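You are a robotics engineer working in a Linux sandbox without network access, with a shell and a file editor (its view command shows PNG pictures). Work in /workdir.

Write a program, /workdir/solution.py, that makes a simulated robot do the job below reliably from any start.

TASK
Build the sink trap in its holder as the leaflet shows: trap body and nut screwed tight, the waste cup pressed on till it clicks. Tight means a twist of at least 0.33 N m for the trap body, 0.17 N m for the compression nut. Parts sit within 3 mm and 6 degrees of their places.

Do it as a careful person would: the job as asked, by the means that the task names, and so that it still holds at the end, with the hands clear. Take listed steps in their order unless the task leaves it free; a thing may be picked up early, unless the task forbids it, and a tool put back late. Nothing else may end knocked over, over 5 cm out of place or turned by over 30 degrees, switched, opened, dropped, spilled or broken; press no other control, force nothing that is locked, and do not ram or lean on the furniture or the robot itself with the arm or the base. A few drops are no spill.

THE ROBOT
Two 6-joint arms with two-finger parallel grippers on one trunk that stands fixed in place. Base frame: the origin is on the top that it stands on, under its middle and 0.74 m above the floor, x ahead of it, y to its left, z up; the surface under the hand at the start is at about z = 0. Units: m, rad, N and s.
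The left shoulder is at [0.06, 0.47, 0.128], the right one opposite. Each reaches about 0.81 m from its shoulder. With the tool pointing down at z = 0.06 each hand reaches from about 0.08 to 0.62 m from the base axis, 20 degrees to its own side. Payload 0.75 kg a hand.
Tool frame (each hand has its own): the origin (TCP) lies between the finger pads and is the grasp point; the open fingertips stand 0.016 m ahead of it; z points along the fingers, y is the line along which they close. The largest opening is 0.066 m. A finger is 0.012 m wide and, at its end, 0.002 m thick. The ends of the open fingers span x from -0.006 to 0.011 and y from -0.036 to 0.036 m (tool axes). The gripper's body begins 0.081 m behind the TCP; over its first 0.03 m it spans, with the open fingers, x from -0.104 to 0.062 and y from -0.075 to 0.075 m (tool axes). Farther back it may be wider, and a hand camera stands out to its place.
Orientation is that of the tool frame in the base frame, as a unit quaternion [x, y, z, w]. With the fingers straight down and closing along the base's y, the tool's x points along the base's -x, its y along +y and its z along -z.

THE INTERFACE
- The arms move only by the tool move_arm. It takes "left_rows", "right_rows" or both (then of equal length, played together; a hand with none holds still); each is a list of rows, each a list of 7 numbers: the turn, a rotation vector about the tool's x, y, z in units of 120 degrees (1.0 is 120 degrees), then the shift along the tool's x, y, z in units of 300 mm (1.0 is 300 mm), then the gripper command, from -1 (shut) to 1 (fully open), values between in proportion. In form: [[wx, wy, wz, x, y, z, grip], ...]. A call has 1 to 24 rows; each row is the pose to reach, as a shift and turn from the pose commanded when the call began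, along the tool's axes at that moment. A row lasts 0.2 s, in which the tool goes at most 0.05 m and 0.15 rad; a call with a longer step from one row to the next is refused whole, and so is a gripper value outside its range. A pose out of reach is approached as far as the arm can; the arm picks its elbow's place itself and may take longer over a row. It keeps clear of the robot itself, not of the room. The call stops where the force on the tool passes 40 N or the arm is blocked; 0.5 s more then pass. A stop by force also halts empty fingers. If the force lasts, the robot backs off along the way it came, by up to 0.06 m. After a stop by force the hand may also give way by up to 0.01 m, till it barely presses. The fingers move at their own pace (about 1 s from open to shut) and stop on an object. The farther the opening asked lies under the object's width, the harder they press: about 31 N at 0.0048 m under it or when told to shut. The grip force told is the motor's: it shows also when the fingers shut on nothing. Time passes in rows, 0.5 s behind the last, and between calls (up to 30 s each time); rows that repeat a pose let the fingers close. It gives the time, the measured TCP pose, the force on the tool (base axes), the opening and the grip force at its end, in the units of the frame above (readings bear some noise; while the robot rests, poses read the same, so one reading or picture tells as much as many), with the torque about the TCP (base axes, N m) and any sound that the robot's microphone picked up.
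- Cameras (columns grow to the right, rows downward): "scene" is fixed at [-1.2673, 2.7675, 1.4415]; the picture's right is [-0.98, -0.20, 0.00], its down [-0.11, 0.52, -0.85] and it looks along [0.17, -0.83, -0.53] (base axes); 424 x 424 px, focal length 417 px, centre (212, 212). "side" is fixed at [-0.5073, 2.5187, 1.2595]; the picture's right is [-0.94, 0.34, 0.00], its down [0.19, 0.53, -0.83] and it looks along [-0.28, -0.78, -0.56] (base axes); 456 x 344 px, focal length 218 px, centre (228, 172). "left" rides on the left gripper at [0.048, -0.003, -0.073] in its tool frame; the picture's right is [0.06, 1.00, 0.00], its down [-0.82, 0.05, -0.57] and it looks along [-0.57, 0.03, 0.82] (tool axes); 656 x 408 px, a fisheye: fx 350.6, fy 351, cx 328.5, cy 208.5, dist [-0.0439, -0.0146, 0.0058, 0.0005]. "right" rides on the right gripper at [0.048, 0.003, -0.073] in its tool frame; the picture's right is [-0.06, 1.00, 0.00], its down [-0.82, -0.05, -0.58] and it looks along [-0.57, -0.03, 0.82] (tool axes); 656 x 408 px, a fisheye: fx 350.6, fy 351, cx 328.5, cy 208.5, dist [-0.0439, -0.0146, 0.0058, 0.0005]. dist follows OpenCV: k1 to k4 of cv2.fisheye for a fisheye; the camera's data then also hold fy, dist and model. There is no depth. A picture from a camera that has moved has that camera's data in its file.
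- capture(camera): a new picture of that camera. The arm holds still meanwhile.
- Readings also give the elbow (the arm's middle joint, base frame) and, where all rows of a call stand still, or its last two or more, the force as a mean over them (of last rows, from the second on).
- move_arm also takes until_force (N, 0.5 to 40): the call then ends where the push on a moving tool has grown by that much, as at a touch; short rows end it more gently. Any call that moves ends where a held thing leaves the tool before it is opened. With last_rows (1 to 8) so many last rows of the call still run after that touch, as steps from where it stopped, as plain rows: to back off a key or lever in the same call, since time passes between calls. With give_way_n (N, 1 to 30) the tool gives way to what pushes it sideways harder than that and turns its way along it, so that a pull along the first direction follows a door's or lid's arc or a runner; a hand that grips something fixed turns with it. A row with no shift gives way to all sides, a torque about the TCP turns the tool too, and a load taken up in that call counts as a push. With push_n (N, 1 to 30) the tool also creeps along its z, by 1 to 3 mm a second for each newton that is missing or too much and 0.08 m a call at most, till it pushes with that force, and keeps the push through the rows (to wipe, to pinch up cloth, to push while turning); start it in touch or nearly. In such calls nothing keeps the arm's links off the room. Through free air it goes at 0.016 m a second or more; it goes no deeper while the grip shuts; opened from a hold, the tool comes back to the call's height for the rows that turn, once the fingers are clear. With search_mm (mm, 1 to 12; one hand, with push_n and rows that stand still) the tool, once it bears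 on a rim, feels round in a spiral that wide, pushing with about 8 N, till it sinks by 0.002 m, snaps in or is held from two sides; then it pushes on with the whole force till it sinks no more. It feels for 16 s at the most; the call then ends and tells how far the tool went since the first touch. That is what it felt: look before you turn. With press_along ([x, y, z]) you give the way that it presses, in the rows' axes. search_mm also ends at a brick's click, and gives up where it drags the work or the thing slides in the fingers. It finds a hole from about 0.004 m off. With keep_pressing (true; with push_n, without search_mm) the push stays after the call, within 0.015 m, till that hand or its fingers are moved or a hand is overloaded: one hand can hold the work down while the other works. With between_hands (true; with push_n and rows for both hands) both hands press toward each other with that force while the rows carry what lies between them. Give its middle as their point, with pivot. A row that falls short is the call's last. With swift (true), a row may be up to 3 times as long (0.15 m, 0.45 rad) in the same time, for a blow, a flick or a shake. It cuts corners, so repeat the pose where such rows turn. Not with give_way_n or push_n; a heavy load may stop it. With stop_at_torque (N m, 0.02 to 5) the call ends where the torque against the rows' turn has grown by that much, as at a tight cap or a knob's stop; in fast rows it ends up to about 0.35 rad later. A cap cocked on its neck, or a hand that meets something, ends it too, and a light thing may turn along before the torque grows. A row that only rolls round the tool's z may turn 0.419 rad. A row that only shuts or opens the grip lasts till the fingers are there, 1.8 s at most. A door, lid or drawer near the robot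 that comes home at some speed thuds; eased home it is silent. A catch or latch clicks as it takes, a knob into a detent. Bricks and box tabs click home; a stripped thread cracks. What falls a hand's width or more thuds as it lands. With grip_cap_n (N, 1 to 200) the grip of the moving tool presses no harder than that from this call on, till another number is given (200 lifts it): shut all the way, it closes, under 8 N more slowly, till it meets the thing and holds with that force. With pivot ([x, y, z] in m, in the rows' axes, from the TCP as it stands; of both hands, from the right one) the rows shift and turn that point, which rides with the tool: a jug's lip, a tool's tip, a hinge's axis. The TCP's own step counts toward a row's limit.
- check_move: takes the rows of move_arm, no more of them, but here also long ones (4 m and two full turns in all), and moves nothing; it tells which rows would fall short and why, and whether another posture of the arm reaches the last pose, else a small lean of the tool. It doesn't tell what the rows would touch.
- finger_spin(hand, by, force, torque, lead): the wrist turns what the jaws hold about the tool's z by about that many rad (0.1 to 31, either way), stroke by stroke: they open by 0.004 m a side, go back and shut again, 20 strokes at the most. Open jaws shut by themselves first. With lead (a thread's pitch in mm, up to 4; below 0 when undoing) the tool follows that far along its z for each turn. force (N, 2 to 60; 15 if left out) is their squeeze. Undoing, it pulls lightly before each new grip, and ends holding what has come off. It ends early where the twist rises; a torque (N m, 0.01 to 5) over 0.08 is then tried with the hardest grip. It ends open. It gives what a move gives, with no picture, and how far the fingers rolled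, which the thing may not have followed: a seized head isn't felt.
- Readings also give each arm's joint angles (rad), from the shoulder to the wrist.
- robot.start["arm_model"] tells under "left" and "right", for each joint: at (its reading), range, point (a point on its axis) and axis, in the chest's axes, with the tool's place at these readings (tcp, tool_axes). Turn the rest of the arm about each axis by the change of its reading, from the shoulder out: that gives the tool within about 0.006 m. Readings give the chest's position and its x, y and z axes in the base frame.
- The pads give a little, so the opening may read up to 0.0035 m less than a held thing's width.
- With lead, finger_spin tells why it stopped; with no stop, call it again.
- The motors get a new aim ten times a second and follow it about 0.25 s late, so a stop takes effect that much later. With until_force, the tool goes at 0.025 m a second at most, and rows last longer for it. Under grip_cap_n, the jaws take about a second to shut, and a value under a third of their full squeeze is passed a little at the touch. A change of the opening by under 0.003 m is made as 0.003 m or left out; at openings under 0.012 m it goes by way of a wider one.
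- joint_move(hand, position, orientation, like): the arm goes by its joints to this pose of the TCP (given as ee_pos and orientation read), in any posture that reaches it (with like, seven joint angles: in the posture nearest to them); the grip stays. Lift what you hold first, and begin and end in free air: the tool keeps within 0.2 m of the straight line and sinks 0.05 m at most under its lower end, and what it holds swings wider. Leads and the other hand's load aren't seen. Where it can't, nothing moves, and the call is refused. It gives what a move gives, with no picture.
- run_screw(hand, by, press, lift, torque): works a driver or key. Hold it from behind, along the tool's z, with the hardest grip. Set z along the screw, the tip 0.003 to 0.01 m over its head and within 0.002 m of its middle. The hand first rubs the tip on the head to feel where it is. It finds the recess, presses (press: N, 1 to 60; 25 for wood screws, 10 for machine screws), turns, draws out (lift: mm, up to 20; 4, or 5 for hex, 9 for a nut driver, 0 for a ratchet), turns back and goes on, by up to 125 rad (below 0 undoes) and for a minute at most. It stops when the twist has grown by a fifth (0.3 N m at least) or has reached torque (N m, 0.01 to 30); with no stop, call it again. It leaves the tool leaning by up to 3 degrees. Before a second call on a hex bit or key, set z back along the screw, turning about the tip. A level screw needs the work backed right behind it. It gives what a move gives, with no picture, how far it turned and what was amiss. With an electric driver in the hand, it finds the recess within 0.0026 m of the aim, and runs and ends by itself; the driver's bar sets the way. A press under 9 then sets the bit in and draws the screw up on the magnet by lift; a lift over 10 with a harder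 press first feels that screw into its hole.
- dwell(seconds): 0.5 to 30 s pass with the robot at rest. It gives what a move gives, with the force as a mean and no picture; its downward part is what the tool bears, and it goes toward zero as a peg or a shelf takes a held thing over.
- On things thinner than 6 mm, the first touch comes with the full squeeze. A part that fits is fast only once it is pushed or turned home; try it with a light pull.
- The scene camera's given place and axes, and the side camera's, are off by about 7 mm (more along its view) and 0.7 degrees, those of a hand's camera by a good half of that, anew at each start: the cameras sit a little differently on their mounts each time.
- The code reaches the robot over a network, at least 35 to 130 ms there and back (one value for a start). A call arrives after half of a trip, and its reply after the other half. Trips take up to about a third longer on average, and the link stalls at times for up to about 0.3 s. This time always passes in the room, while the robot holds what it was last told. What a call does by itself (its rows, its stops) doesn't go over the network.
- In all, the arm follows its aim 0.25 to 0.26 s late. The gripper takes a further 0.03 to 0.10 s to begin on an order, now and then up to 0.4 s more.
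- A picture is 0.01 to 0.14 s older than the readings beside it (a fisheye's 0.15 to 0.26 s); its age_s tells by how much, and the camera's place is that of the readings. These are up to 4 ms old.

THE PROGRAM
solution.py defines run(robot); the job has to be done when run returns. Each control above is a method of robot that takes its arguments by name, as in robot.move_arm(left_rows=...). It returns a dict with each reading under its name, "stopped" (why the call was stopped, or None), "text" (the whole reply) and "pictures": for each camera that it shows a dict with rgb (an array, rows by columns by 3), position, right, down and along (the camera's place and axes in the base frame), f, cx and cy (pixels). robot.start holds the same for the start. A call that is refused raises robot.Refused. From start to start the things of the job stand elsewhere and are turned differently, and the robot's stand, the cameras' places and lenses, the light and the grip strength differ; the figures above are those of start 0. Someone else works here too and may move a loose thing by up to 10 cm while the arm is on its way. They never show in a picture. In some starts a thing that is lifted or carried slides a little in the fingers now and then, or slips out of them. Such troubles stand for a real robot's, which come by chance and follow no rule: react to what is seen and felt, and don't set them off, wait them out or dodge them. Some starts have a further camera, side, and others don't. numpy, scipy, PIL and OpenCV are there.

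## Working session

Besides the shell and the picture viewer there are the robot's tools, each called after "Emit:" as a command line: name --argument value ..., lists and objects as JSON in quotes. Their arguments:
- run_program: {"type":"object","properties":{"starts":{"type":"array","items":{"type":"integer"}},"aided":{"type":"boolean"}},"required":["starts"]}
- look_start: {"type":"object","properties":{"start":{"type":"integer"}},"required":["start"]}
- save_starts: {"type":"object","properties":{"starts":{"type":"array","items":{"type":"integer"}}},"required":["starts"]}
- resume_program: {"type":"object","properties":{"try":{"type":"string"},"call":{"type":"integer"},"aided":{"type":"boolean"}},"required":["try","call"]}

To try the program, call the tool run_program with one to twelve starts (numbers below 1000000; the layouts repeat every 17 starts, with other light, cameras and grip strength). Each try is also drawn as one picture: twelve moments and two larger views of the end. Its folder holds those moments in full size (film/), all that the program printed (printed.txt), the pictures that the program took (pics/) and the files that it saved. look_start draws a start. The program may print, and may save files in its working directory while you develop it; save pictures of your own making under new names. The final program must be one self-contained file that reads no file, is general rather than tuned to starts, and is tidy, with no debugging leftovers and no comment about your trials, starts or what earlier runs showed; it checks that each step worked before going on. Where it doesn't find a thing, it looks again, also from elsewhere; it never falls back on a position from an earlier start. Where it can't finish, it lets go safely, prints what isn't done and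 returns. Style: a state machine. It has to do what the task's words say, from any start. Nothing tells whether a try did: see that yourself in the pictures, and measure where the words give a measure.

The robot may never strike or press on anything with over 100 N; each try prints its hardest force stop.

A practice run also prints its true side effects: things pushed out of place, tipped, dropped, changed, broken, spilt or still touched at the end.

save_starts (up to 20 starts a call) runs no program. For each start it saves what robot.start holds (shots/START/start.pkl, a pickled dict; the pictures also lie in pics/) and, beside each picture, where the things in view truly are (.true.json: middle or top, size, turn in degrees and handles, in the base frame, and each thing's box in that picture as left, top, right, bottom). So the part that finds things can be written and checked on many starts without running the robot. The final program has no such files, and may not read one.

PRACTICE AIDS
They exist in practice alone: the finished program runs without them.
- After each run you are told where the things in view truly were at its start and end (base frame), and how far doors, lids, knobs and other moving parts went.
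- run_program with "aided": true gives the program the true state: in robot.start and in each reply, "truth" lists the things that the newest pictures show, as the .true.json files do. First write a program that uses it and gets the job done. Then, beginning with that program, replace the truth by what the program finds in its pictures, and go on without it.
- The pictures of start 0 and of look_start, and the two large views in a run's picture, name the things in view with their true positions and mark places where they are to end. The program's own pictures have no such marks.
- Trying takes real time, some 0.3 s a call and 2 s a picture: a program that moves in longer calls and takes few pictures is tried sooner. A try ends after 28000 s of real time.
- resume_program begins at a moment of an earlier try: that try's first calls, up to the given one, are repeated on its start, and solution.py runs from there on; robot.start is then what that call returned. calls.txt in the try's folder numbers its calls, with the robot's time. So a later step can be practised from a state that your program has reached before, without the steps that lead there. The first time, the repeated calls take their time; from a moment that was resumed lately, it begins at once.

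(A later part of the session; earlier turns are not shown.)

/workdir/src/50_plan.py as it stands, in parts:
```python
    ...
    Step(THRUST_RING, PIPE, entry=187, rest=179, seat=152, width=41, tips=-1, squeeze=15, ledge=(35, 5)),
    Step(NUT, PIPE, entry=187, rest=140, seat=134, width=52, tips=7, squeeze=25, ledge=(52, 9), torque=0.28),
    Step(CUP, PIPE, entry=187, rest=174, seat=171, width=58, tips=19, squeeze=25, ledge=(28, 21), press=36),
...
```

```bash
cd /workdir; grep -v '^ *s \|view\|^tighten\|^stroke' runs/042*/trace.txt | cut -c1-160 | head -70
```

```text
== 7locate call 589 t 0
locate 0.61 315 [ 0.58  1.11 -2.56  0.   -0.    0.  ] 0
== 7pick call 595 t 700.1
pick right lean 15 0.6 146 [0.05 0.09 0.  ]
held 0.0503 0.52 [ 0.33 -0.3  -1.55  0.5  -0.07 -0.08]
== 7carry call 615 t 717.1
== 7regrip call 615 t 717.1
putdown [ 441.24 -195.98    4.18]
== 7locate call 631 t 734.3
locate 0.63 306 [-0.54 -0.15 -0.76 -0.    0.    0.  ] 39
== 7pick call 635 t 741.6
pick right lean 25 0.7 156 [ 0.48 -0.05 -0.  ]
held 0.0515 0.76 [-0.18 -0.    0.67  0.54 -0.1   0.91]
== 7carry call 655 t 760.2
== 7align call 657 t 765.9
held 0.0515 0.76 [-0.06 -0.04  0.05  0.25 -0.14  0.18]
target 0.74 33 [-0.02 -0.56 -0.45]
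== 7insert call 658 t 765.9
held 0.0515 0.56 [ 0.09 -0.12 -0.31  0.38 -0.38  0.64]
miss [ 0.27 -0.63 -0.68]
== 7release call 682 t 784.5
== 7inspect call 693 t 794.5
inspect 0.65 179 [0.14 0.11 4.8 ] 0.3 103
== 7screw call 697 t 800.1
straddle left 2 144 73
   #766 move_arm: stopped in row 5 (left hand): the torque grew by the amount asked; the commanded pose is now the measured one
== 7inspect call 778 t 933.3
inspect 0.44 172 [ 1.17  0.64 -2.18] 1.7 103
== 7tighten call 782 t 940.1
straddle left 2 45 24
hard 33.1 0.0502 [-1.01  0.83 -1.08]
Y 0.06 q23.1 c22.0 F5 [('lder', 17.0, 0), ('bowl', -165.0, 0), ('body', 16.0, 0), (' nut', 8.0, 0)]
Y 0.12 q21.9 c20.8 F14 [('lder', 17.0, 0), ('bowl', -166.0, 0), ('body', 15.0, 0), (' nut', 7.0, 0)]
Y 0.16 q21.6 c19.6 F11 [('lder', 17.0, 0), ('bowl', -166.0, 0), ('body', 15.0, 0), (' nut', 6.0, 0)]
Y 0.18 q20.1 c18.4 F14 [('lder', 17.0, 0), ('bowl', -166.0, 0), ('body', 15.0, 0), (' nut', 5.0, 0)]
Y 0.20 q19.0 c17.2 F10 [('lder', 17.0, 0), ('bowl', -166.0, 0), ('body', 15.0, 0), (' nut', 4.0, 0)]
Y 0.21 q17.8 c16.0 F5 [('lder', 17.0, 0), ('bowl', -166.0, 0), ('body', 14.0, 0), (' nut', 3.0, 0)]
Y 0.22 q16.5 c14.8 F15 [('lder', 17.0, 0), ('bowl', -166.0, 0), ('body', 14.0, 0), (' nut', 2.0, 0)]
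Y 0.24 q15.5 c13.6 F3 [('lder', 17.0, 0), ('bowl', -167.0, 0), ('body', 14.0, 0), (' nut', 1.0, 0)]
Y 0.25 q14.5 c12.4 F4 [('lder', 17.0, 0), ('bowl', -167.0, 0), ('body', 13.0, 0), (' nut', 0.0, 0)]
Y 0.26 q13.4 c11.2 F14 [('lder', 17.0, 0), ('bowl', -167.0, 0), ('body', 13.0, 0), (' nut', -1.0, 0)]
Y 0.28 q12.2 c10.0 F3 [('lder', 17.0, 0), ('bowl', -167.0, 0), ('body', 13.0, 0), (' nut', -2.0, 0)]
Y 0.30 q10.8 c8.8 F12 [('lder', 17.0, 0), ('bowl', -167.0, 0), ('body', 13.0, 0), (' nut', -4.0, 0)]
Y 0.33 q9.9 c7.6 F5 [('lder', 17.0, 0), ('bowl', -167.0, 0), ('body', 12.0, 0), (' nut', -4.0, 0)]
Y 0.31 q8.9 c6.4 F4 [('lder', 17.0, 0), ('bowl', -167.0, 0), ('body', 12.0, 0), (' nut', -5.0, 0)]
Y 0.30 q7.6 c5.2 F14 [('lder', 17.0, 0), ('bowl', -167.0, 0), ('body', 12.0, 0), (' nut', -7.0, 0)]
Y 0.33 q6.6 c4.0 F4 [('lder', 17.0, 0), ('bowl', -167.0, 0), ('body', 12.0, 0), (' nut', -7.0, 0)]
Y 0.36 q5.4 c2.8 F3 [('lder', 17.0, 0), ('bowl', -167.0, 0), ('body', 11.0, 0), (' nut', -9.0, 0)]
Y 0.34 q4.3 c1.6 F12 [('lder', 17.0, 0), ('bowl', -167.0, 0), ('body', 11.0, 0), (' nut', -10.0, 0)]
Y 0.32 q3.0 c0.4 F14 [('lder', 17.0, 0), ('bowl', -167.0, 0), ('body', 11.0, 0), (' nut', -11.0, 0)]
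Y 0.36 q2.0 c-0.8 F4 [('lder', 17.0, 0), ('bowl', -167.0, 0), ('body', 11.0, 0), (' nut', -12.0, 0)]
Y 0.34 q0.6 c-2.0 F4 [('lder', 17.0, 0), ('bowl', -167.0, 0), ('body', 10.0, 0), (' nut', -13.0, 0)]
Y 0.35 q-0.3 c-3.2 F7 [('lder', 17.0, 0), ('bowl', -167.0, 0), ('body', 10.0, 0), (' nut', -14.0, 0)]
Y 0.33 q-1.6 c-4.4 F15 [('lder', 17.0, 0), ('bowl', -167.0, 0), ('body', 10.0, 0), (' nut', -15.0, 0)]
Y 0.42 q-2.8 c-5.6 F11 [('lder', 17.0, 0), ('bowl', -167.0, 0), ('body', 10.0, 0), (' nut', -16.0, 0)]
Y 0.50 q-3.3 c-6.8 F3 [('lder', 17.0, 0), ('bowl', -167.0, 0), ('body', 9.0, 0), (' nut', -17.0, 0)]
Y 0.44 q-3.5 c-6.8 F4 [('lder', 17.0, 0), ('bowl', -167.0, 0), ('body', 9.0, 0), (' nut', -17.0, 0)]
Y 0.51 q-4.5 c-8.0 F14 [('lder', 17.0, 0), ('bowl', -167.0, 0), ('body', 9.0, 0), (' nut', -17.0, 0)]
Y 0.43 q-4.7 c-8.0 F9 [('lder', 17.0, 0), ('bowl', -167.0, 0), ('body', 8.0, 0), (' nut', -18.0, 0)]
Y 0.60 q-5.2 c-9.2 F4 [('lder', 17.0, 0), ('bowl', -167.0, 0), ('body', 8.0, 0), (' nut', -18.0, 0)]
Y 0.51 q-5.5 c-9.2 F4 [('lder', 17.0, 0), ('bowl', -167.0, 0), ('body', 8.0, 0), (' nut', -18.0, 0)]
turned [ -0.15   0.98  -5.11 -29.04] 0.0498 [-5.5  6.7  3.8]
== 7inspect call 969 t 1067.0
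inspect 0.48 176 [ 0.8  0.6 -1.5] 0.5 103
== 8locate call 973 t 1072.4
```

```bash
cd /workdir; sed -i 's/torque=0.28/torque=0.34/' src/50_plan.py; ./mk.py; df -h /workdir | tail -1
```

```text
/dev/vda        252G  6.1G   76G   8% /
```

Emit:
run_program --starts '[120,122,123,125,130,131,132,135]' --aided true

```text
start 120: the program ran to its end; ended at 1228 s after 1114 calls; force stops 0; side effects: none; picture: runs/043_start120/film.png
truly, at the start (base frame, m): trap holder middle [0.288, -0.024, 0.02], turned -105.0 degrees; trap bowl middle [0.337, 0.299, 0.035], turned -89.0 degrees; sediment catcher middle [0.34, 0.179, 0.034], turned -89.0 degrees; bowl seal middle [0.255, 0.176, 0.015], turned -89.0 degrees; inlet pipe middle [0.328, -0.262, 0.041], turned -88.0 degrees; pipe seal middle [0.243, -0.265, 0.016], turned -88.0 degrees; thrust ring middle [0.163, -0.267, 0.015], turned -88.0 degrees; strainer basket middle [0.254, -0.374, 0.02], turned -88.0 degrees; trap body middle [0.205, 0.382, 0.034], turned -59.0 degrees; compression nut middle [0.163, -0.365, 0.018], turned -77.0 degrees; waste cup middle [0.331, -0.372, 0.024], turned -88.0 degrees; black parts tray middle [0.25, -0.329, 0.008], turned -88.0 degrees; sink trap leaflet middle [0.541, 0.075, 0.133], turned -97.0 degrees; grey parts tray middle [0.263, 0.237, 0.008], turned -89.0 degrees; washing basket middle [0.36, -0.618, 0.038], turned 180.0 degrees; yellow t-shirt middle [0.348, -0.626, 0.036], its own corners (two of the hem, then the upper outer ends) [[0.312, -0.57, 0.006], [0.327, -0.609, 0.006], [0.298, -0.704, 0.009], [0.441, -0.588, 0.005]], the middle of its top edge [0.393, -0.705, 0.013], 25% lying open
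truly, at the end (base frame, m): trap holder middle [0.288, -0.024, 0.02], turned -105.0 degrees; trap bowl middle [0.288, -0.025, 0.056], turned -48.0 degrees; bowl seal middle [0.289, -0.025, 0.073], turned -143.0 degrees; inlet pipe middle [0.288, -0.025, 0.15], turned -113.0 degrees; pipe seal middle [0.289, -0.025, 0.148], turned -39.0 degrees; thrust ring middle [0.289, -0.025, 0.154], turned -45.0 degrees; trap body middle [0.291, -0.015, 0.11], turned 75.0 degrees; compression nut middle [0.288, -0.025, 0.147], turned 111.0 degrees; waste cup middle [0.288, -0.025, 0.191], turned -104.0 degrees; black parts tray middle [0.25, -0.329, 0.008], turned -88.0 degrees; grey parts tray middle [0.263, 0.237, 0.008], turned -89.0 degrees; yellow t-shirt middle [0.348, -0.626, 0.036], its own corners (two of the hem, then the upper outer ends) [[0.312, -0.57, 0.006], [0.327, -0.609, 0.006], [0.298, -0.704, 0.009], [0.441, -0.588, 0.005]], the middle of its top edge [0.393, -0.705, 0.013], 25% lying open; washing basket middle [0.36, -0.618, 0.038], turned 180.0 degrees; sink trap leaflet middle [0.541, 0.075, 0.133], turned -97.0 degrees
END 10finish 1114

start 122: the program ran to its end; ended at 1240 s after 1066 calls; force stops 0; side effects: none; picture: runs/043_start122/film.png
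truly, at the start (base frame, m): trap holder middle [0.193, 0.081, 0.02], turned -179.0 degrees; trap bowl middle [0.353, 0.37, 0.035], turned -95.0 degrees; sediment catcher middle [0.342, 0.251, 0.034], turned -95.0 degrees; bowl seal middle [0.258, 0.258, 0.015], turned -95.0 degrees; inlet pipe middle [0.321, -0.151, 0.041], turned -87.0 degrees; pipe seal middle [0.236, -0.156, 0.016], turned -87.0 degrees; thrust ring middle [0.156, -0.161, 0.015], turned -87.0 degrees; strainer basket middle [0.25, -0.266, 0.02], turned -87.0 degrees; trap body middle [0.223, 0.355, 0.038], turned 69.0 degrees; compression nut middle [0.173, -0.27, 0.018], turned -87.0 degrees; waste cup middle [0.327, -0.261, 0.024], turned -87.0 degrees; sink trap leaflet middle [0.532, 0.103, 0.133], turned -90.0 degrees; grey parts tray middle [0.273, 0.317, 0.008], turned -95.0 degrees; black parts tray middle [0.245, -0.221, 0.008], turned -87.0 degrees
truly, at the end (base frame, m): trap holder middle [0.193, 0.081, 0.02], turned -179.0 degrees; trap bowl middle [0.193, 0.081, 0.056], turned -61.0 degrees; bowl seal middle [0.194, 0.081, 0.073], turned -6.0 degrees; inlet pipe middle [0.194, 0.081, 0.15], turned -61.0 degrees; strainer basket middle [0.193, 0.08, 0.208], turned -12.0 degrees; trap body middle [0.184, 0.077, 0.11], turned -156.0 degrees; compression nut middle [0.193, 0.081, 0.147], turned 174.0 degrees; waste cup middle [0.194, 0.081, 0.191], turned -3.0 degrees; grey parts tray middle [0.273, 0.317, 0.008], turned -95.0 degrees; yellow t-shirt middle [0.348, -0.526, 0.036], its own corners (two of the hem, then the upper outer ends) [[0.312, -0.47, 0.006], [0.327, -0.509, 0.006], [0.298, -0.604, 0.009], [0.441, -0.488, 0.005]], the middle of its top edge [0.393, -0.605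, 0.013], 25% lying open; washing basket middle [0.36, -0.518, 0.038], turned 180.0 degrees; black parts tray middle [0.245, -0.221, 0.008], turned -87.0 degrees; sink trap leaflet middle [0.532, 0.103, 0.133], turned -90.0 degrees
END 10finish 1066

start 123: the program ran to its end; ended at 1320 s after 1154 calls; force stops 0; side effects: none; picture: runs/043_start123/film.png
truly, at the start (base frame, m): trap holder middle [0.263, 0.003, 0.02], turned -36.0 degrees; trap bowl middle [0.397, 0.334, 0.035], turned -85.0 degrees; sediment catcher middle [0.407, 0.215, 0.034], turned -85.0 degrees; bowl seal middle [0.322, 0.207, 0.015], turned -85.0 degrees; inlet pipe middle [0.395, -0.205, 0.041], turned -87.0 degrees; pipe seal middle [0.311, -0.209, 0.016], turned -87.0 degrees; thrust ring middle [0.231, -0.213, 0.015], turned -87.0 degrees; strainer basket middle [0.323, -0.318, 0.02], turned -87.0 degrees; trap body middle [0.29, 0.444, 0.034], turned -29.0 degrees; compression nut middle [0.123, -0.327, 0.014], turned -67.0 degrees; waste cup middle [0.401, -0.314, 0.024], turned -87.0 degrees; black parts tray middle [0.319, -0.273, 0.008], turned -87.0 degrees; grey parts tray middle [0.327, 0.268, 0.008], turned -85.0 degrees; sink trap leaflet middle [0.582, -0.002, 0.133], turned -90.0 degrees
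truly, at the end (base frame, m): trap holder middle [0.262, 0.003, 0.02], turned -37.0 degrees; trap bowl middle [0.262, 0.003, 0.056], turned -99.0 degrees; inlet pipe middle [0.262, 0.003, 0.15], turned -89.0 degrees; strainer basket middle [0.262, 0.002, 0.208], turned -11.0 degrees; trap body middle [0.264, 0.013, 0.11], turned 79.0 degrees; compression nut middle [0.262, 0.003, 0.147], turned 133.0 degrees; waste cup middle [0.262, 0.003, 0.191], turned -105.0 degrees; black parts tray middle [0.319, -0.273, 0.008], turned -87.0 degrees; grey parts tray middle [0.327, 0.268, 0.008], turned -85.0 degrees; yellow t-shirt middle [0.398, -0.575, 0.036], its own corners (two of the hem, then the upper outer ends) [[0.363, -0.519, 0.006], [0.377, -0.559, 0.006], [0.348, -0.654, 0.009], [0.491, -0.538, 0.005]], the middle of its top edge [0.444, -0.655, 0.013], 25% lying open; washing basket middle [0.41, -0.568, 0.038], turned -180.0 degrees
END 10finish 1154

start 125: the program ran to its end; ended at 1264 s after 1154 calls; force stops 0; side effects: none; picture: runs/043_start125/film.png
truly, at the start (base frame, m): trap holder middle [0.259, 0.074, 0.02], turned -24.0 degrees; trap bowl middle [0.37, 0.404, 0.035], turned -89.0 degrees; sediment catcher middle [0.371, 0.284, 0.034], turned -89.0 degrees; bowl seal middle [0.286, 0.283, 0.015], turned -89.0 degrees; inlet pipe middle [0.391, -0.147, 0.041], turned -84.0 degrees; pipe seal middle [0.306, -0.156, 0.016], turned -84.0 degrees; thrust ring middle [0.226, -0.164, 0.015], turned -84.0 degrees; strainer basket middle [0.324, -0.265, 0.02], turned -84.0 degrees; trap body middle [0.22, 0.411, 0.038], turned 18.0 degrees; compression nut middle [0.101, -0.311, 0.014], turned 93.0 degrees; waste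 cup middle [0.402, -0.257, 0.024], turned -84.0 degrees; black parts tray middle [0.318, -0.22, 0.008], turned -84.0 degrees; grey parts tray middle [0.296, 0.343, 0.008], turned -89.0 degrees; sink trap leaflet middle [0.597, 0.119, 0.133], turned -95.0 degrees
truly, at the end (base frame, m): trap holder middle [0.259, 0.074, 0.02], turned -24.0 degrees; trap bowl middle [0.259, 0.074, 0.056], turned -147.0 degrees; inlet pipe middle [0.26, 0.074, 0.15], turned -57.0 degrees; trap body middle [0.251, 0.078, 0.11], turned 150.0 degrees; compression nut middle [0.259, 0.074, 0.147], turned -60.0 degrees; waste cup middle [0.26, 0.074, 0.191], turned -12.0 degrees; grey parts tray middle [0.296, 0.343, 0.008], turned -89.0 degrees; yellow t-shirt middle [0.398, -0.525, 0.036], its own corners (two of the hem, then the upper outer ends) [[0.363, -0.469, 0.006], [0.377, -0.509, 0.006], [0.348, -0.604, 0.009], [0.491, -0.488, 0.005]], the middle of its top edge [0.444, -0.605, 0.013], 25% lying open; black parts tray middle [0.318, -0.22, 0.008], turned -84.0 degrees; washing basket middle [0.41, -0.518, 0.038], turned -180.0 degrees; sink trap leaflet middle [0.597, 0.119, 0.133], turned -95.0 degrees
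END 10finish 1154

start 130: the program ran to its end; ended at 1146 s after 980 calls; force stops 0; side effects: none; picture: runs/043_start130/film.png
truly, at the start (base frame, m): trap holder middle [0.194, -0.049, 0.02], turned -80.0 degrees; trap bowl middle [0.34, 0.262, 0.035], turned -92.0 degrees; sediment catcher middle [0.335, 0.143, 0.034], turned -92.0 degrees; bowl seal middle [0.25, 0.146, 0.015], turned -92.0 degrees; inlet pipe middle [0.334, -0.234, 0.041], turned -89.0 degrees; pipe seal middle [0.249, -0.235, 0.016], turned -89.0 degrees; thrust ring middle [0.169, -0.237, 0.015], turned -89.0 degrees; strainer basket middle [0.258, -0.345, 0.02], turned -89.0 degrees; trap body middle [0.184, 0.265, 0.038], turned 23.0 degrees; compression nut middle [0.173, -0.378, 0.018], turned -41.0 degrees; waste cup middle [0.336, -0.344, 0.024], turned -89.0 degrees; grey parts tray middle [0.262, 0.206, 0.008], turned -92.0 degrees; black parts tray middle [0.255, -0.3, 0.008], turned -89.0 degrees; sink trap leaflet middle [0.549, -0.108, 0.133], turned -95.0 degrees; yellow t-shirt middle [0.348, -0.626, 0.036], its own corners (two of the hem, then the upper outer ends) [[0.312, -0.57, 0.006], [0.327, -0.609, 0.006], [0.298, -0.704, 0.009], [0.441, -0.588, 0.005]], the middle of its top edge [0.393, -0.705, 0.013], 25% lying open; washing basket middle [0.36, -0.618, 0.038], turned 180.0 degrees
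truly, at the end (base frame, m): trap holder middle [0.194, -0.049, 0.02], turned -80.0 degrees; trap bowl middle [0.194, -0.049, 0.056], turned -82.0 degrees; bowl seal middle [0.194, -0.049, 0.074], turned -154.0 degrees; inlet pipe middle [0.194, -0.049, 0.151], turned -102.0 degrees; pipe seal middle [0.194, -0.049, 0.148], turned -20.0 degrees; strainer basket middle [0.194, -0.05, 0.208], turned 12.0 degrees; trap body middle [0.184, -0.051, 0.11], turned -169.0 degrees; compression nut middle [0.194, -0.049, 0.147], turned 161.0 degrees; waste cup middle [0.194, -0.049, 0.191], turned -101.0 degrees; black parts tray middle [0.255, -0.301, 0.008], turned -89.0 degrees; grey parts tray middle [0.262, 0.206, 0.008], turned -92.0 degrees; yellow t-shirt middle [0.348, -0.626, 0.036], its own corners (two of the hem, then the upper outer ends) [[0.312, -0.57, 0.006], [0.327, -0.609, 0.006], [0.298, -0.704, 0.009], [0.441, -0.588, 0.005]], the middle of its top edge [0.393, -0.705, 0.013], 25% lying open; washing basket middle [0.36, -0.618, 0.038], turned 180.0 degrees; sink trap leaflet middle [0.549, -0.108, 0.133], turned -95.0 degrees
END 10finish 980

start 131: the program ran to its end; ended at 1123 s after 985 calls; force stops 0; side effects: none; picture: runs/043_start131/film.png
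truly, at the start (base frame, m): trap holder middle [0.279, -0.021, 0.02], turned -173.0 degrees; trap bowl middle [0.38, 0.295, 0.035], turned -90.0 degrees; sediment catcher middle [0.38, 0.175, 0.034], turned -90.0 degrees; bowl seal middle [0.295, 0.175, 0.015], turned -90.0 degrees; inlet pipe middle [0.406, -0.234, 0.041], turned -84.0 degrees; pipe seal middle [0.322, -0.243, 0.016], turned -84.0 degrees; thrust ring middle [0.242, -0.252, 0.015], turned -84.0 degrees; strainer basket middle [0.341, -0.351, 0.02], turned -84.0 degrees; trap body middle [0.286, 0.39, 0.034], turned 1.0 degrees; compression nut middle [0.173, -0.366, 0.014], turned -166.0 degrees; waste cup middle [0.418, -0.343, 0.024], turned -84.0 degrees; grey parts tray middle [0.305, 0.235, 0.008], turned -90.0 degrees; black parts tray middle [0.334, -0.307, 0.008], turned -84.0 degrees; sink trap leaflet middle [0.605, -0.019, 0.133], turned -89.0 degrees
truly, at the end (base frame, m): trap holder middle [0.279, -0.021, 0.02], turned -173.0 degrees; trap bowl middle [0.279, -0.021, 0.056], turned -115.0 degrees; bowl seal middle [0.278, -0.021, 0.073], turned -146.0 degrees; inlet pipe middle [0.279, -0.021, 0.15], turned -100.0 degrees; pipe seal middle [0.279, -0.021, 0.148], turned -44.0 degrees; trap body middle [0.274, -0.013, 0.11], turned 125.0 degrees; compression nut middle [0.279, -0.021, 0.147], turned 37.0 degrees; waste cup middle [0.279, -0.021, 0.191], turned 5.0 degrees; black parts tray middle [0.333, -0.307, 0.008], turned -84.0 degrees; grey parts tray middle [0.304, 0.235, 0.008], turned -90.0 degrees; yellow t-shirt middle [0.398, -0.626, 0.036], its own corners (two of the hem, then the upper outer ends) [[0.362, -0.57, 0.006], [0.377, -0.609, 0.006], [0.348, -0.704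, 0.009], [0.491, -0.588, 0.005]], the middle of its top edge [0.443, -0.705, 0.013], 25% lying open; washing basket middle [0.41, -0.618, 0.038], turned 180.0 degrees
END 10finish 985

start 132: the program ran to its end; ended at 1281 s after 1126 calls; force stops 0; side effects: none; picture: runs/043_start132/film.png
truly, at the start (base frame, m): trap holder middle [0.311, 0.077, 0.02], turned -48.0 degrees; trap bowl middle [0.43, 0.401, 0.035], turned -90.0 degrees; sediment catcher middle [0.429, 0.281, 0.034], turned -90.0 degrees; bowl seal middle [0.344, 0.281, 0.015], turned -90.0 degrees; inlet pipe middle [0.431, -0.159, 0.041], turned -97.0 degrees; pipe seal middle [0.347, -0.149, 0.016], turned -97.0 degrees; thrust ring middle [0.267, -0.14, 0.015], turned -97.0 degrees; strainer basket middle [0.34, -0.259, 0.02], turned -97.0 degrees; trap body middle [0.284, 0.373, 0.038], turned 57.0 degrees; compression nut middle [0.243, -0.244, 0.018], turned 121.0 degrees; waste cup middle [0.418, -0.269, 0.024], turned -97.0 degrees; black parts tray middle [0.344, -0.214, 0.008], turned -97.0 degrees; grey parts tray middle [0.355, 0.341, 0.008], turned -90.0 degrees; sink trap leaflet middle [0.629, 0.11, 0.133], turned -88.0 degrees; yellow t-shirt middle [0.448, -0.526, 0.036], its own corners (two of the hem, then the upper outer ends) [[0.412, -0.47, 0.006], [0.427, -0.509, 0.006], [0.398, -0.604, 0.009], [0.541, -0.488, 0.005]], the middle of its top edge [0.493, -0.605, 0.013], 25% lying open
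truly, at the end (base frame, m): trap holder middle [0.311, 0.077, 0.02], turned -48.0 degrees; trap bowl middle [0.311, 0.077, 0.056], turned -170.0 degrees; inlet pipe middle [0.311, 0.077, 0.15], turned -73.0 degrees; strainer basket middle [0.31, 0.076, 0.208], turned -24.0 degrees; trap body middle [0.301, 0.074, 0.11], turned -164.0 degrees; compression nut middle [0.311, 0.077, 0.147], turned 3.0 degrees; waste cup middle [0.311, 0.077, 0.191], turned -13.0 degrees; grey parts tray middle [0.355, 0.341, 0.008], turned -90.0 degrees; black parts tray middle [0.344, -0.214, 0.008], turned -97.0 degrees; yellow t-shirt middle [0.448, -0.526, 0.036], its own corners (two of the hem, then the upper outer ends) [[0.412, -0.47, 0.006], [0.427, -0.509, 0.006], [0.398, -0.604, 0.009], [0.541, -0.488, 0.005]], the middle of its top edge [0.493, -0.605, 0.013], 25% lying open; washing basket middle [0.46, -0.518, 0.038], turned 180.0 degrees; sink trap leaflet middle [0.629, 0.11, 0.133], turned -88.0 degrees
END 10finish 1126

start 135: the program ran to its end; ended at 1275 s after 1197 calls; force stops 0; side effects: none; picture: runs/043_start135/film.png
truly, at the start (base frame, m): trap holder middle [0.277, -0.029, 0.02], turned 152.0 degrees; trap bowl middle [0.424, 0.288, 0.035], turned -91.0 degrees; sediment catcher middle [0.421, 0.168, 0.034], turned -91.0 degrees; bowl seal middle [0.336, 0.17, 0.015], turned -91.0 degrees; inlet pipe middle [0.384, -0.253, 0.041], turned -97.0 degrees; pipe seal middle [0.299, -0.242, 0.016], turned -97.0 degrees; thrust ring middle [0.22, -0.232, 0.015], turned -97.0 degrees; strainer basket middle [0.293, -0.352, 0.02], turned -97.0 degrees; trap body middle [0.289, 0.38, 0.034], turned -81.0 degrees; compression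 nut middle [0.216, -0.343, 0.018], turned -97.0 degrees; waste cup middle [0.37, -0.362, 0.024], turned -97.0 degrees; black parts tray middle [0.296, -0.307, 0.008], turned -97.0 degrees; grey parts tray middle [0.347, 0.23, 0.008], turned -91.0 degrees; sink trap leaflet middle [0.604, -0.017, 0.133], turned -87.0 degrees
truly, at the end (base frame, m): trap holder middle [0.277, -0.029, 0.02], turned 152.0 degrees; trap bowl middle [0.277, -0.029, 0.056], turned -91.0 degrees; bowl seal middle [0.277, -0.029, 0.073], turned -144.0 degrees; inlet pipe middle [0.277, -0.029, 0.15], turned -113.0 degrees; thrust ring middle [0.277, -0.029, 0.154], turned -46.0 degrees; strainer basket middle [0.276, -0.029, 0.208], turned -15.0 degrees; trap body middle [0.284, -0.022, 0.11], turned 42.0 degrees; compression nut middle [0.277, -0.029, 0.147], turned -173.0 degrees; waste cup middle [0.277, -0.029, 0.191], turned -113.0 degrees; black parts tray middle [0.296, -0.307, 0.008], turned -97.0 degrees; grey parts tray middle [0.347, 0.23, 0.008], turned -91.0 degrees; yellow t-shirt middle [0.398, -0.626, 0.036], its own corners (two of the hem, then the upper outer ends) [[0.362, -0.57, 0.006], [0.377, -0.609, 0.006], [0.348, -0.704, 0.009], [0.491, -0.588, 0.005]], the middle of its top edge [0.443, -0.705, 0.013], 25% lying open; washing basket middle [0.41, -0.618, 0.038], turned 180.0 degrees
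END 10finish 1197
```

```bash
cd /workdir; ./e.sh 043 900
```

```text
##### 043_start120 10fini1113 <1inse137> held .0118 .42 [-5.1 .5 11.5 -.3 4.2 -.4] <3regr261> putdown [345.9 178.7 4.5] <3loca278> locate .48 478 [-.3 .8 -1.4 0 0 -.5] -106 <5insp590> inspect .08 58 [5.9 6.1 1.8] 1.6 45 hung .81 14 <7regr737> putdown [332.9 -262.7 4.1] <8alig971> held .0552 .53 [.8 .3 5.8 -1.1 -0 -.7] <10fini1113> The sink trap is built.
##### 043_start122 10fini1065 <1inse141> held .0119 .4 [-4 .5 13 .2 4.7 -.2] miss [-0 -.6 2.5] <3loca238> locate .48 595 [0 .3 .2 0 0 -.3] 70 <5insp591> inspect .08 53 [-4.8 4.5 -3.6] 1.7 60 hung .81 22 <8insp1000> inspect .46 389 [1.3 .5 -1] 1.1 84 <10fini1065> The sink trap is built.
##### 043_start123 10fini1153 <1inse156> held .0118 .53 [-2.7 .1 14.4 .1 7 -.2] <2cent228> held .0027 .65 [-.5 .1 -2.3 -.2 -16 -.9] held .0027 .8 [.3 .1 .7 -2.6 11.6 -1.6] <2insp292> inspect .39 206 [.2 -.3 10.5] .9 -51 hung .78 18 <7regr747> putdown [390.7 -203.7 4.1] <10fini1153> The sink trap is built.
##### 043_start125 10fini1153 <0inse74> twist 5 1.5 <1alig136> held .0117 .81 [.2 .7 3.4 -1.7 -1.4 1.3] <5insp537> inspect .06 107 [3.1 -1.5 10.7] 1.5 62 hung .79 19 <5insp594> inspect .05 91 [.4 -1.9 15.6] 1.1 62 hung .61 15 <5insp647> inspect .06 112 [.3 -.7 13.2] 1.6 62 hung .6 11 <7loca743> locate .6 253 [.6 1.1 -3.1 0 -0 0] 0 <7regr776> putdown [387.2 -151.7 4] <10fini1153> The sink trap is built.
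##### 043_start130 10fini979 <1inse140> held .0119 .44 [-2.3 .1 12.7 -.3 6.8 .1] <10fini979> The sink trap is built.
##### 043_start131 10fini984 <1inse140> held .0119 .43 [-2.3 .1 13.4 .4 7.2 .1] <7regr597> putdown [403.3 -232.2 4] <10fini984> The sink trap is built.
##### 043_start132 10fini1125 <0loca44> locate .1 377 [-6 -2.4 1.2 -0 -0 23.5] 57 <0sear49> search (np.float64(.62), array([370.3 , 374.65,   3.73])) <0carr92> #93 stopped in row 6 (left hand): the held thing left the tool trap bowl, carry: stopped in row 6 (left hand): the held thing left the tool <0loca96> locate .11 348 [-3.1 4 -6.9 0 -0 40.5] 40 <0sear100> search (np.float64(.67), array([377.97, 329.91,   3.24])) <1inse213> miss [.6 -.6 2.6] <2insp309> inspect .38 161 [-.1 -.6 3.7] 5.3 -39 hung .66 16 <4alig589> target .53 71 [-2.9 -0 -.8] <4insp636> inspect .68 166 [-3.4 -.1 -.1] .4 20 <6inse736> held .0392 .55 [.3 -.5 9.8 .3 13.5 -.7] miss [2.1 2.9 -8.8] <7scre831> stroke [4.5 2.8 -2.7] -73 .8 .05 .0502 stroke [4.9 2.9 -.6] -73 .9 .04 .0506 stroke [4.5 2.7 .4] -73 1.4 .08 .0504 <7insp896> inspect .46 156 [3.3 -.5 -1.7] .4 58 <7insp956> inspect .5 160 [3.1 .2 -.8] .6 58 <8insp1051> inspect .56 390 [4 -.3 .2] .8 
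##### 043_start135 10fini1196 <1inse142> held .0118 .44 [-8.7 -.1 6.8 .1 -4 -0] <2insp243> inspect .39 215 [-1.2 -.2 11.9] 2.9 -49 hung .74 15 <5cent606> miss [-.8 2.2 -1.7] 1.5 4.8 <5insp660> inspect .08 98 [-3 2.8 11.8] 1.7 51 hung .79 18 <5insp722> inspect .06 100 [-3.1 3 10.9] .7 51 hung .75 11 <10fini1196> The sink trap is built.
```

```bash
cd /workdir; ./c.sh 043_start132 '0|4|7|8|9' | cut -c1-1500; sed -n '88,95p' runs/043_start132/calls.txt | cut -c1-200; grep -h "view 9[0-9]\|view 10[0-9]" runs/043_start132/trace.txt | head -5
```

```text
##### 043_start132
[0] SUR0 trap holder .61; trap bowl .61; sediment catcher .56; bowl seal .72; trap body .44; inlet pipe .58; pipe seal .66; thrust ring .71; compression nut .67; waste cup .54; strainer basket .53; 65 [.3 .5 1 LOC44 locate .1 377 [-6 -2.4 1.2 -0 -0 23.5] 57 SEA49 search (np.float64(.62), array([370.3 , 374.65,   3.73])) LOC62 locate .57 339 [-.1 -.8 .3 -0 0 -.6] 25 PIC67 pick left lean 0 .61 160 [.5 -0 -0] h.68 CAR92 #93 move_arm: stopped in row 6 (left hand): the held thing left the tool trap bowl, carry: stopped in row 6 (left hand): the held thing left the tool REC93 LOC96 locate .11 348 [-3.1 4 -6.9 0 -0 40.5] 40 SEA100 search (np.float64(.67), array([377.97, 329.91,   3.24])) LOC113 locate .55 393 [.2 -.7 .3 -0 0 4.8] 13 PIC117 pick left lean 0 .68 159 [-.1 -.2 -0] h.75 CAR141 ALI143 h.74 target .69 67 [-.8 -1 .2] INS147 h.75 miss [.6 .7 -.6] REL166 INS178 inspect .62 322 [-.8 .4 .2] .9 -13
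[4] LOC560 locate .61 236 [-.2 .3 -.2 -0 -0 -0] 0 PIC565 pick right lean 25 .69 116 [.2 .2 0] held .0308 .59 [-1.6 -1 -.4 3.8 -.7 4.6] CAR587 ALI589 h.58 target .53 71 [-2.9 -0 -.8] INS596 held .0308 .63 [1.9 .2 -1.4 .5 .8 1.4] miss [-.8 -1.5 1.4] REL626 INS636 inspect .68 166 [-3.4 -.1 -.1] .4 20
[7] LOC760 locate .6 312 [.2 -.2 -1.2 0 -0 0] 0 PIC766 pick right lean 25 .69 157 [.5 .4 0] h.76 CAR786 ALI788 h.77 target .75 18 [.1 -0 -0] INS792 h.55 miss [.4 -.4 .2] REL817 INS827 inspect .64 179 [.1 -.4 6] .4 58 SCR831 straddle left 0 144 70 stroke [4.5 2.8 -2.7] -73 .8 .05 .0502 stroke [2.9 .9 2.3] -73 .2 .05 .0506 stroke [4.9 2.9 -.6] -73 .9 .04 .0506 stroke [4.5 2.7 .4] -73 1.4 .08 .0504 stroke [3.5 2.2 -1.1] -73 1.7 .06 .0502 stroke [3.1 2.5 .1] -73 .3 .04 .0508 #884 move_arm: stopped in row 7 (left hand): the torque grew by the amount asked stroke [-.5 .4 1] 39 .0 -.02 .0504 INS896 inspect .46 156 [3.3 -.5 -1.7] .4 58 TIG900 straddle left 0 45 21 hard 32.3 .0502 [-.2 .4 .3] 13/17 10/10 9/16 19/13 24/15 24/9 24/9 24/10 26/9 28/16 30/10 33/8 31/16 36/11 35/12 turned [.2 .8 .1 -14.4] .0502 [.7 -.4 12.6] INS956 inspect .5 160 [3.1 .2 -.8] .6 58
[8] LOC960 locate .6 403 [-.1 .5 -0 0 -0 0] 0 PIC965 pick right lean 25 .6 199 [.4 -.1 0] h.69 CAR985 ALI987 h.61 target .57 21 [.7 -.8 -.3] INS988 h.65 miss [.7 -.8 -.5] REL999 INS1007 inspect .54 388 [.5 -.2 1.9] .4 81 PRE1011 straddle left 0 0 -2 #1038 move_arm: heard: snap press 1.7 [1.7 .8 .3] [-.7 3.3 24.3] INS1051 inspect .56 390 [4 -.3 .2] .8 81
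[9] LOC1055 locate .47 366 [-.3 -.3 .1 -0 -0 0] 0 PIC1060 pick right lean 30 .48 175 [.2 .3 -0] h.48 CAR1077 ALI1079 h.44 target .59 77 [-3 .5 -.7] INS1086 h.47 miss [.3 .4 .4] REL1110 INS1121 inspect .46 231 [-5 -1.1 1] 1.9 74
88 156.1 s move_arm
89 156.9 s move_arm
90 157.6 s move_arm
91 159.0 s move_arm
92 159.0 s capture
93 162.2 s move_arm
94 163.0 s move_arm
95 164.7 s move_arm
   view 92 [('holder', [0.311, 0.077], [0.0, 0.039], 0, -48.0), ('p bowl', [0.359, 0.381], [0.025, 0.088], 1, -94.0)]
   view 98 [('holder', [0.311, 0.077], [0.0, 0.039], 0, -48.0), ('p bowl', [0.371, 0.337], [0.004, 0.066], 0, -109.0)]
   view 100 [('holder', [0.311, 0.077], [0.0, 0.039], 0, -48.0), ('p bowl', [0.371, 0.337], [0.004, 0.066], 0, -109.0)]
   view 102 [('holder', [0.311, 0.077], [0.0, 0.039], 0, -48.0), ('p bowl', [0.371, 0.337], [0.004, 0.066], 0, -109.0)]
   view 104 [('holder', [0.311, 0.077], [0.0, 0.039], 0, -48.0), ('p bowl', [0.371, 0.337], [0.004, 0.066], 0, -109.0)]
```

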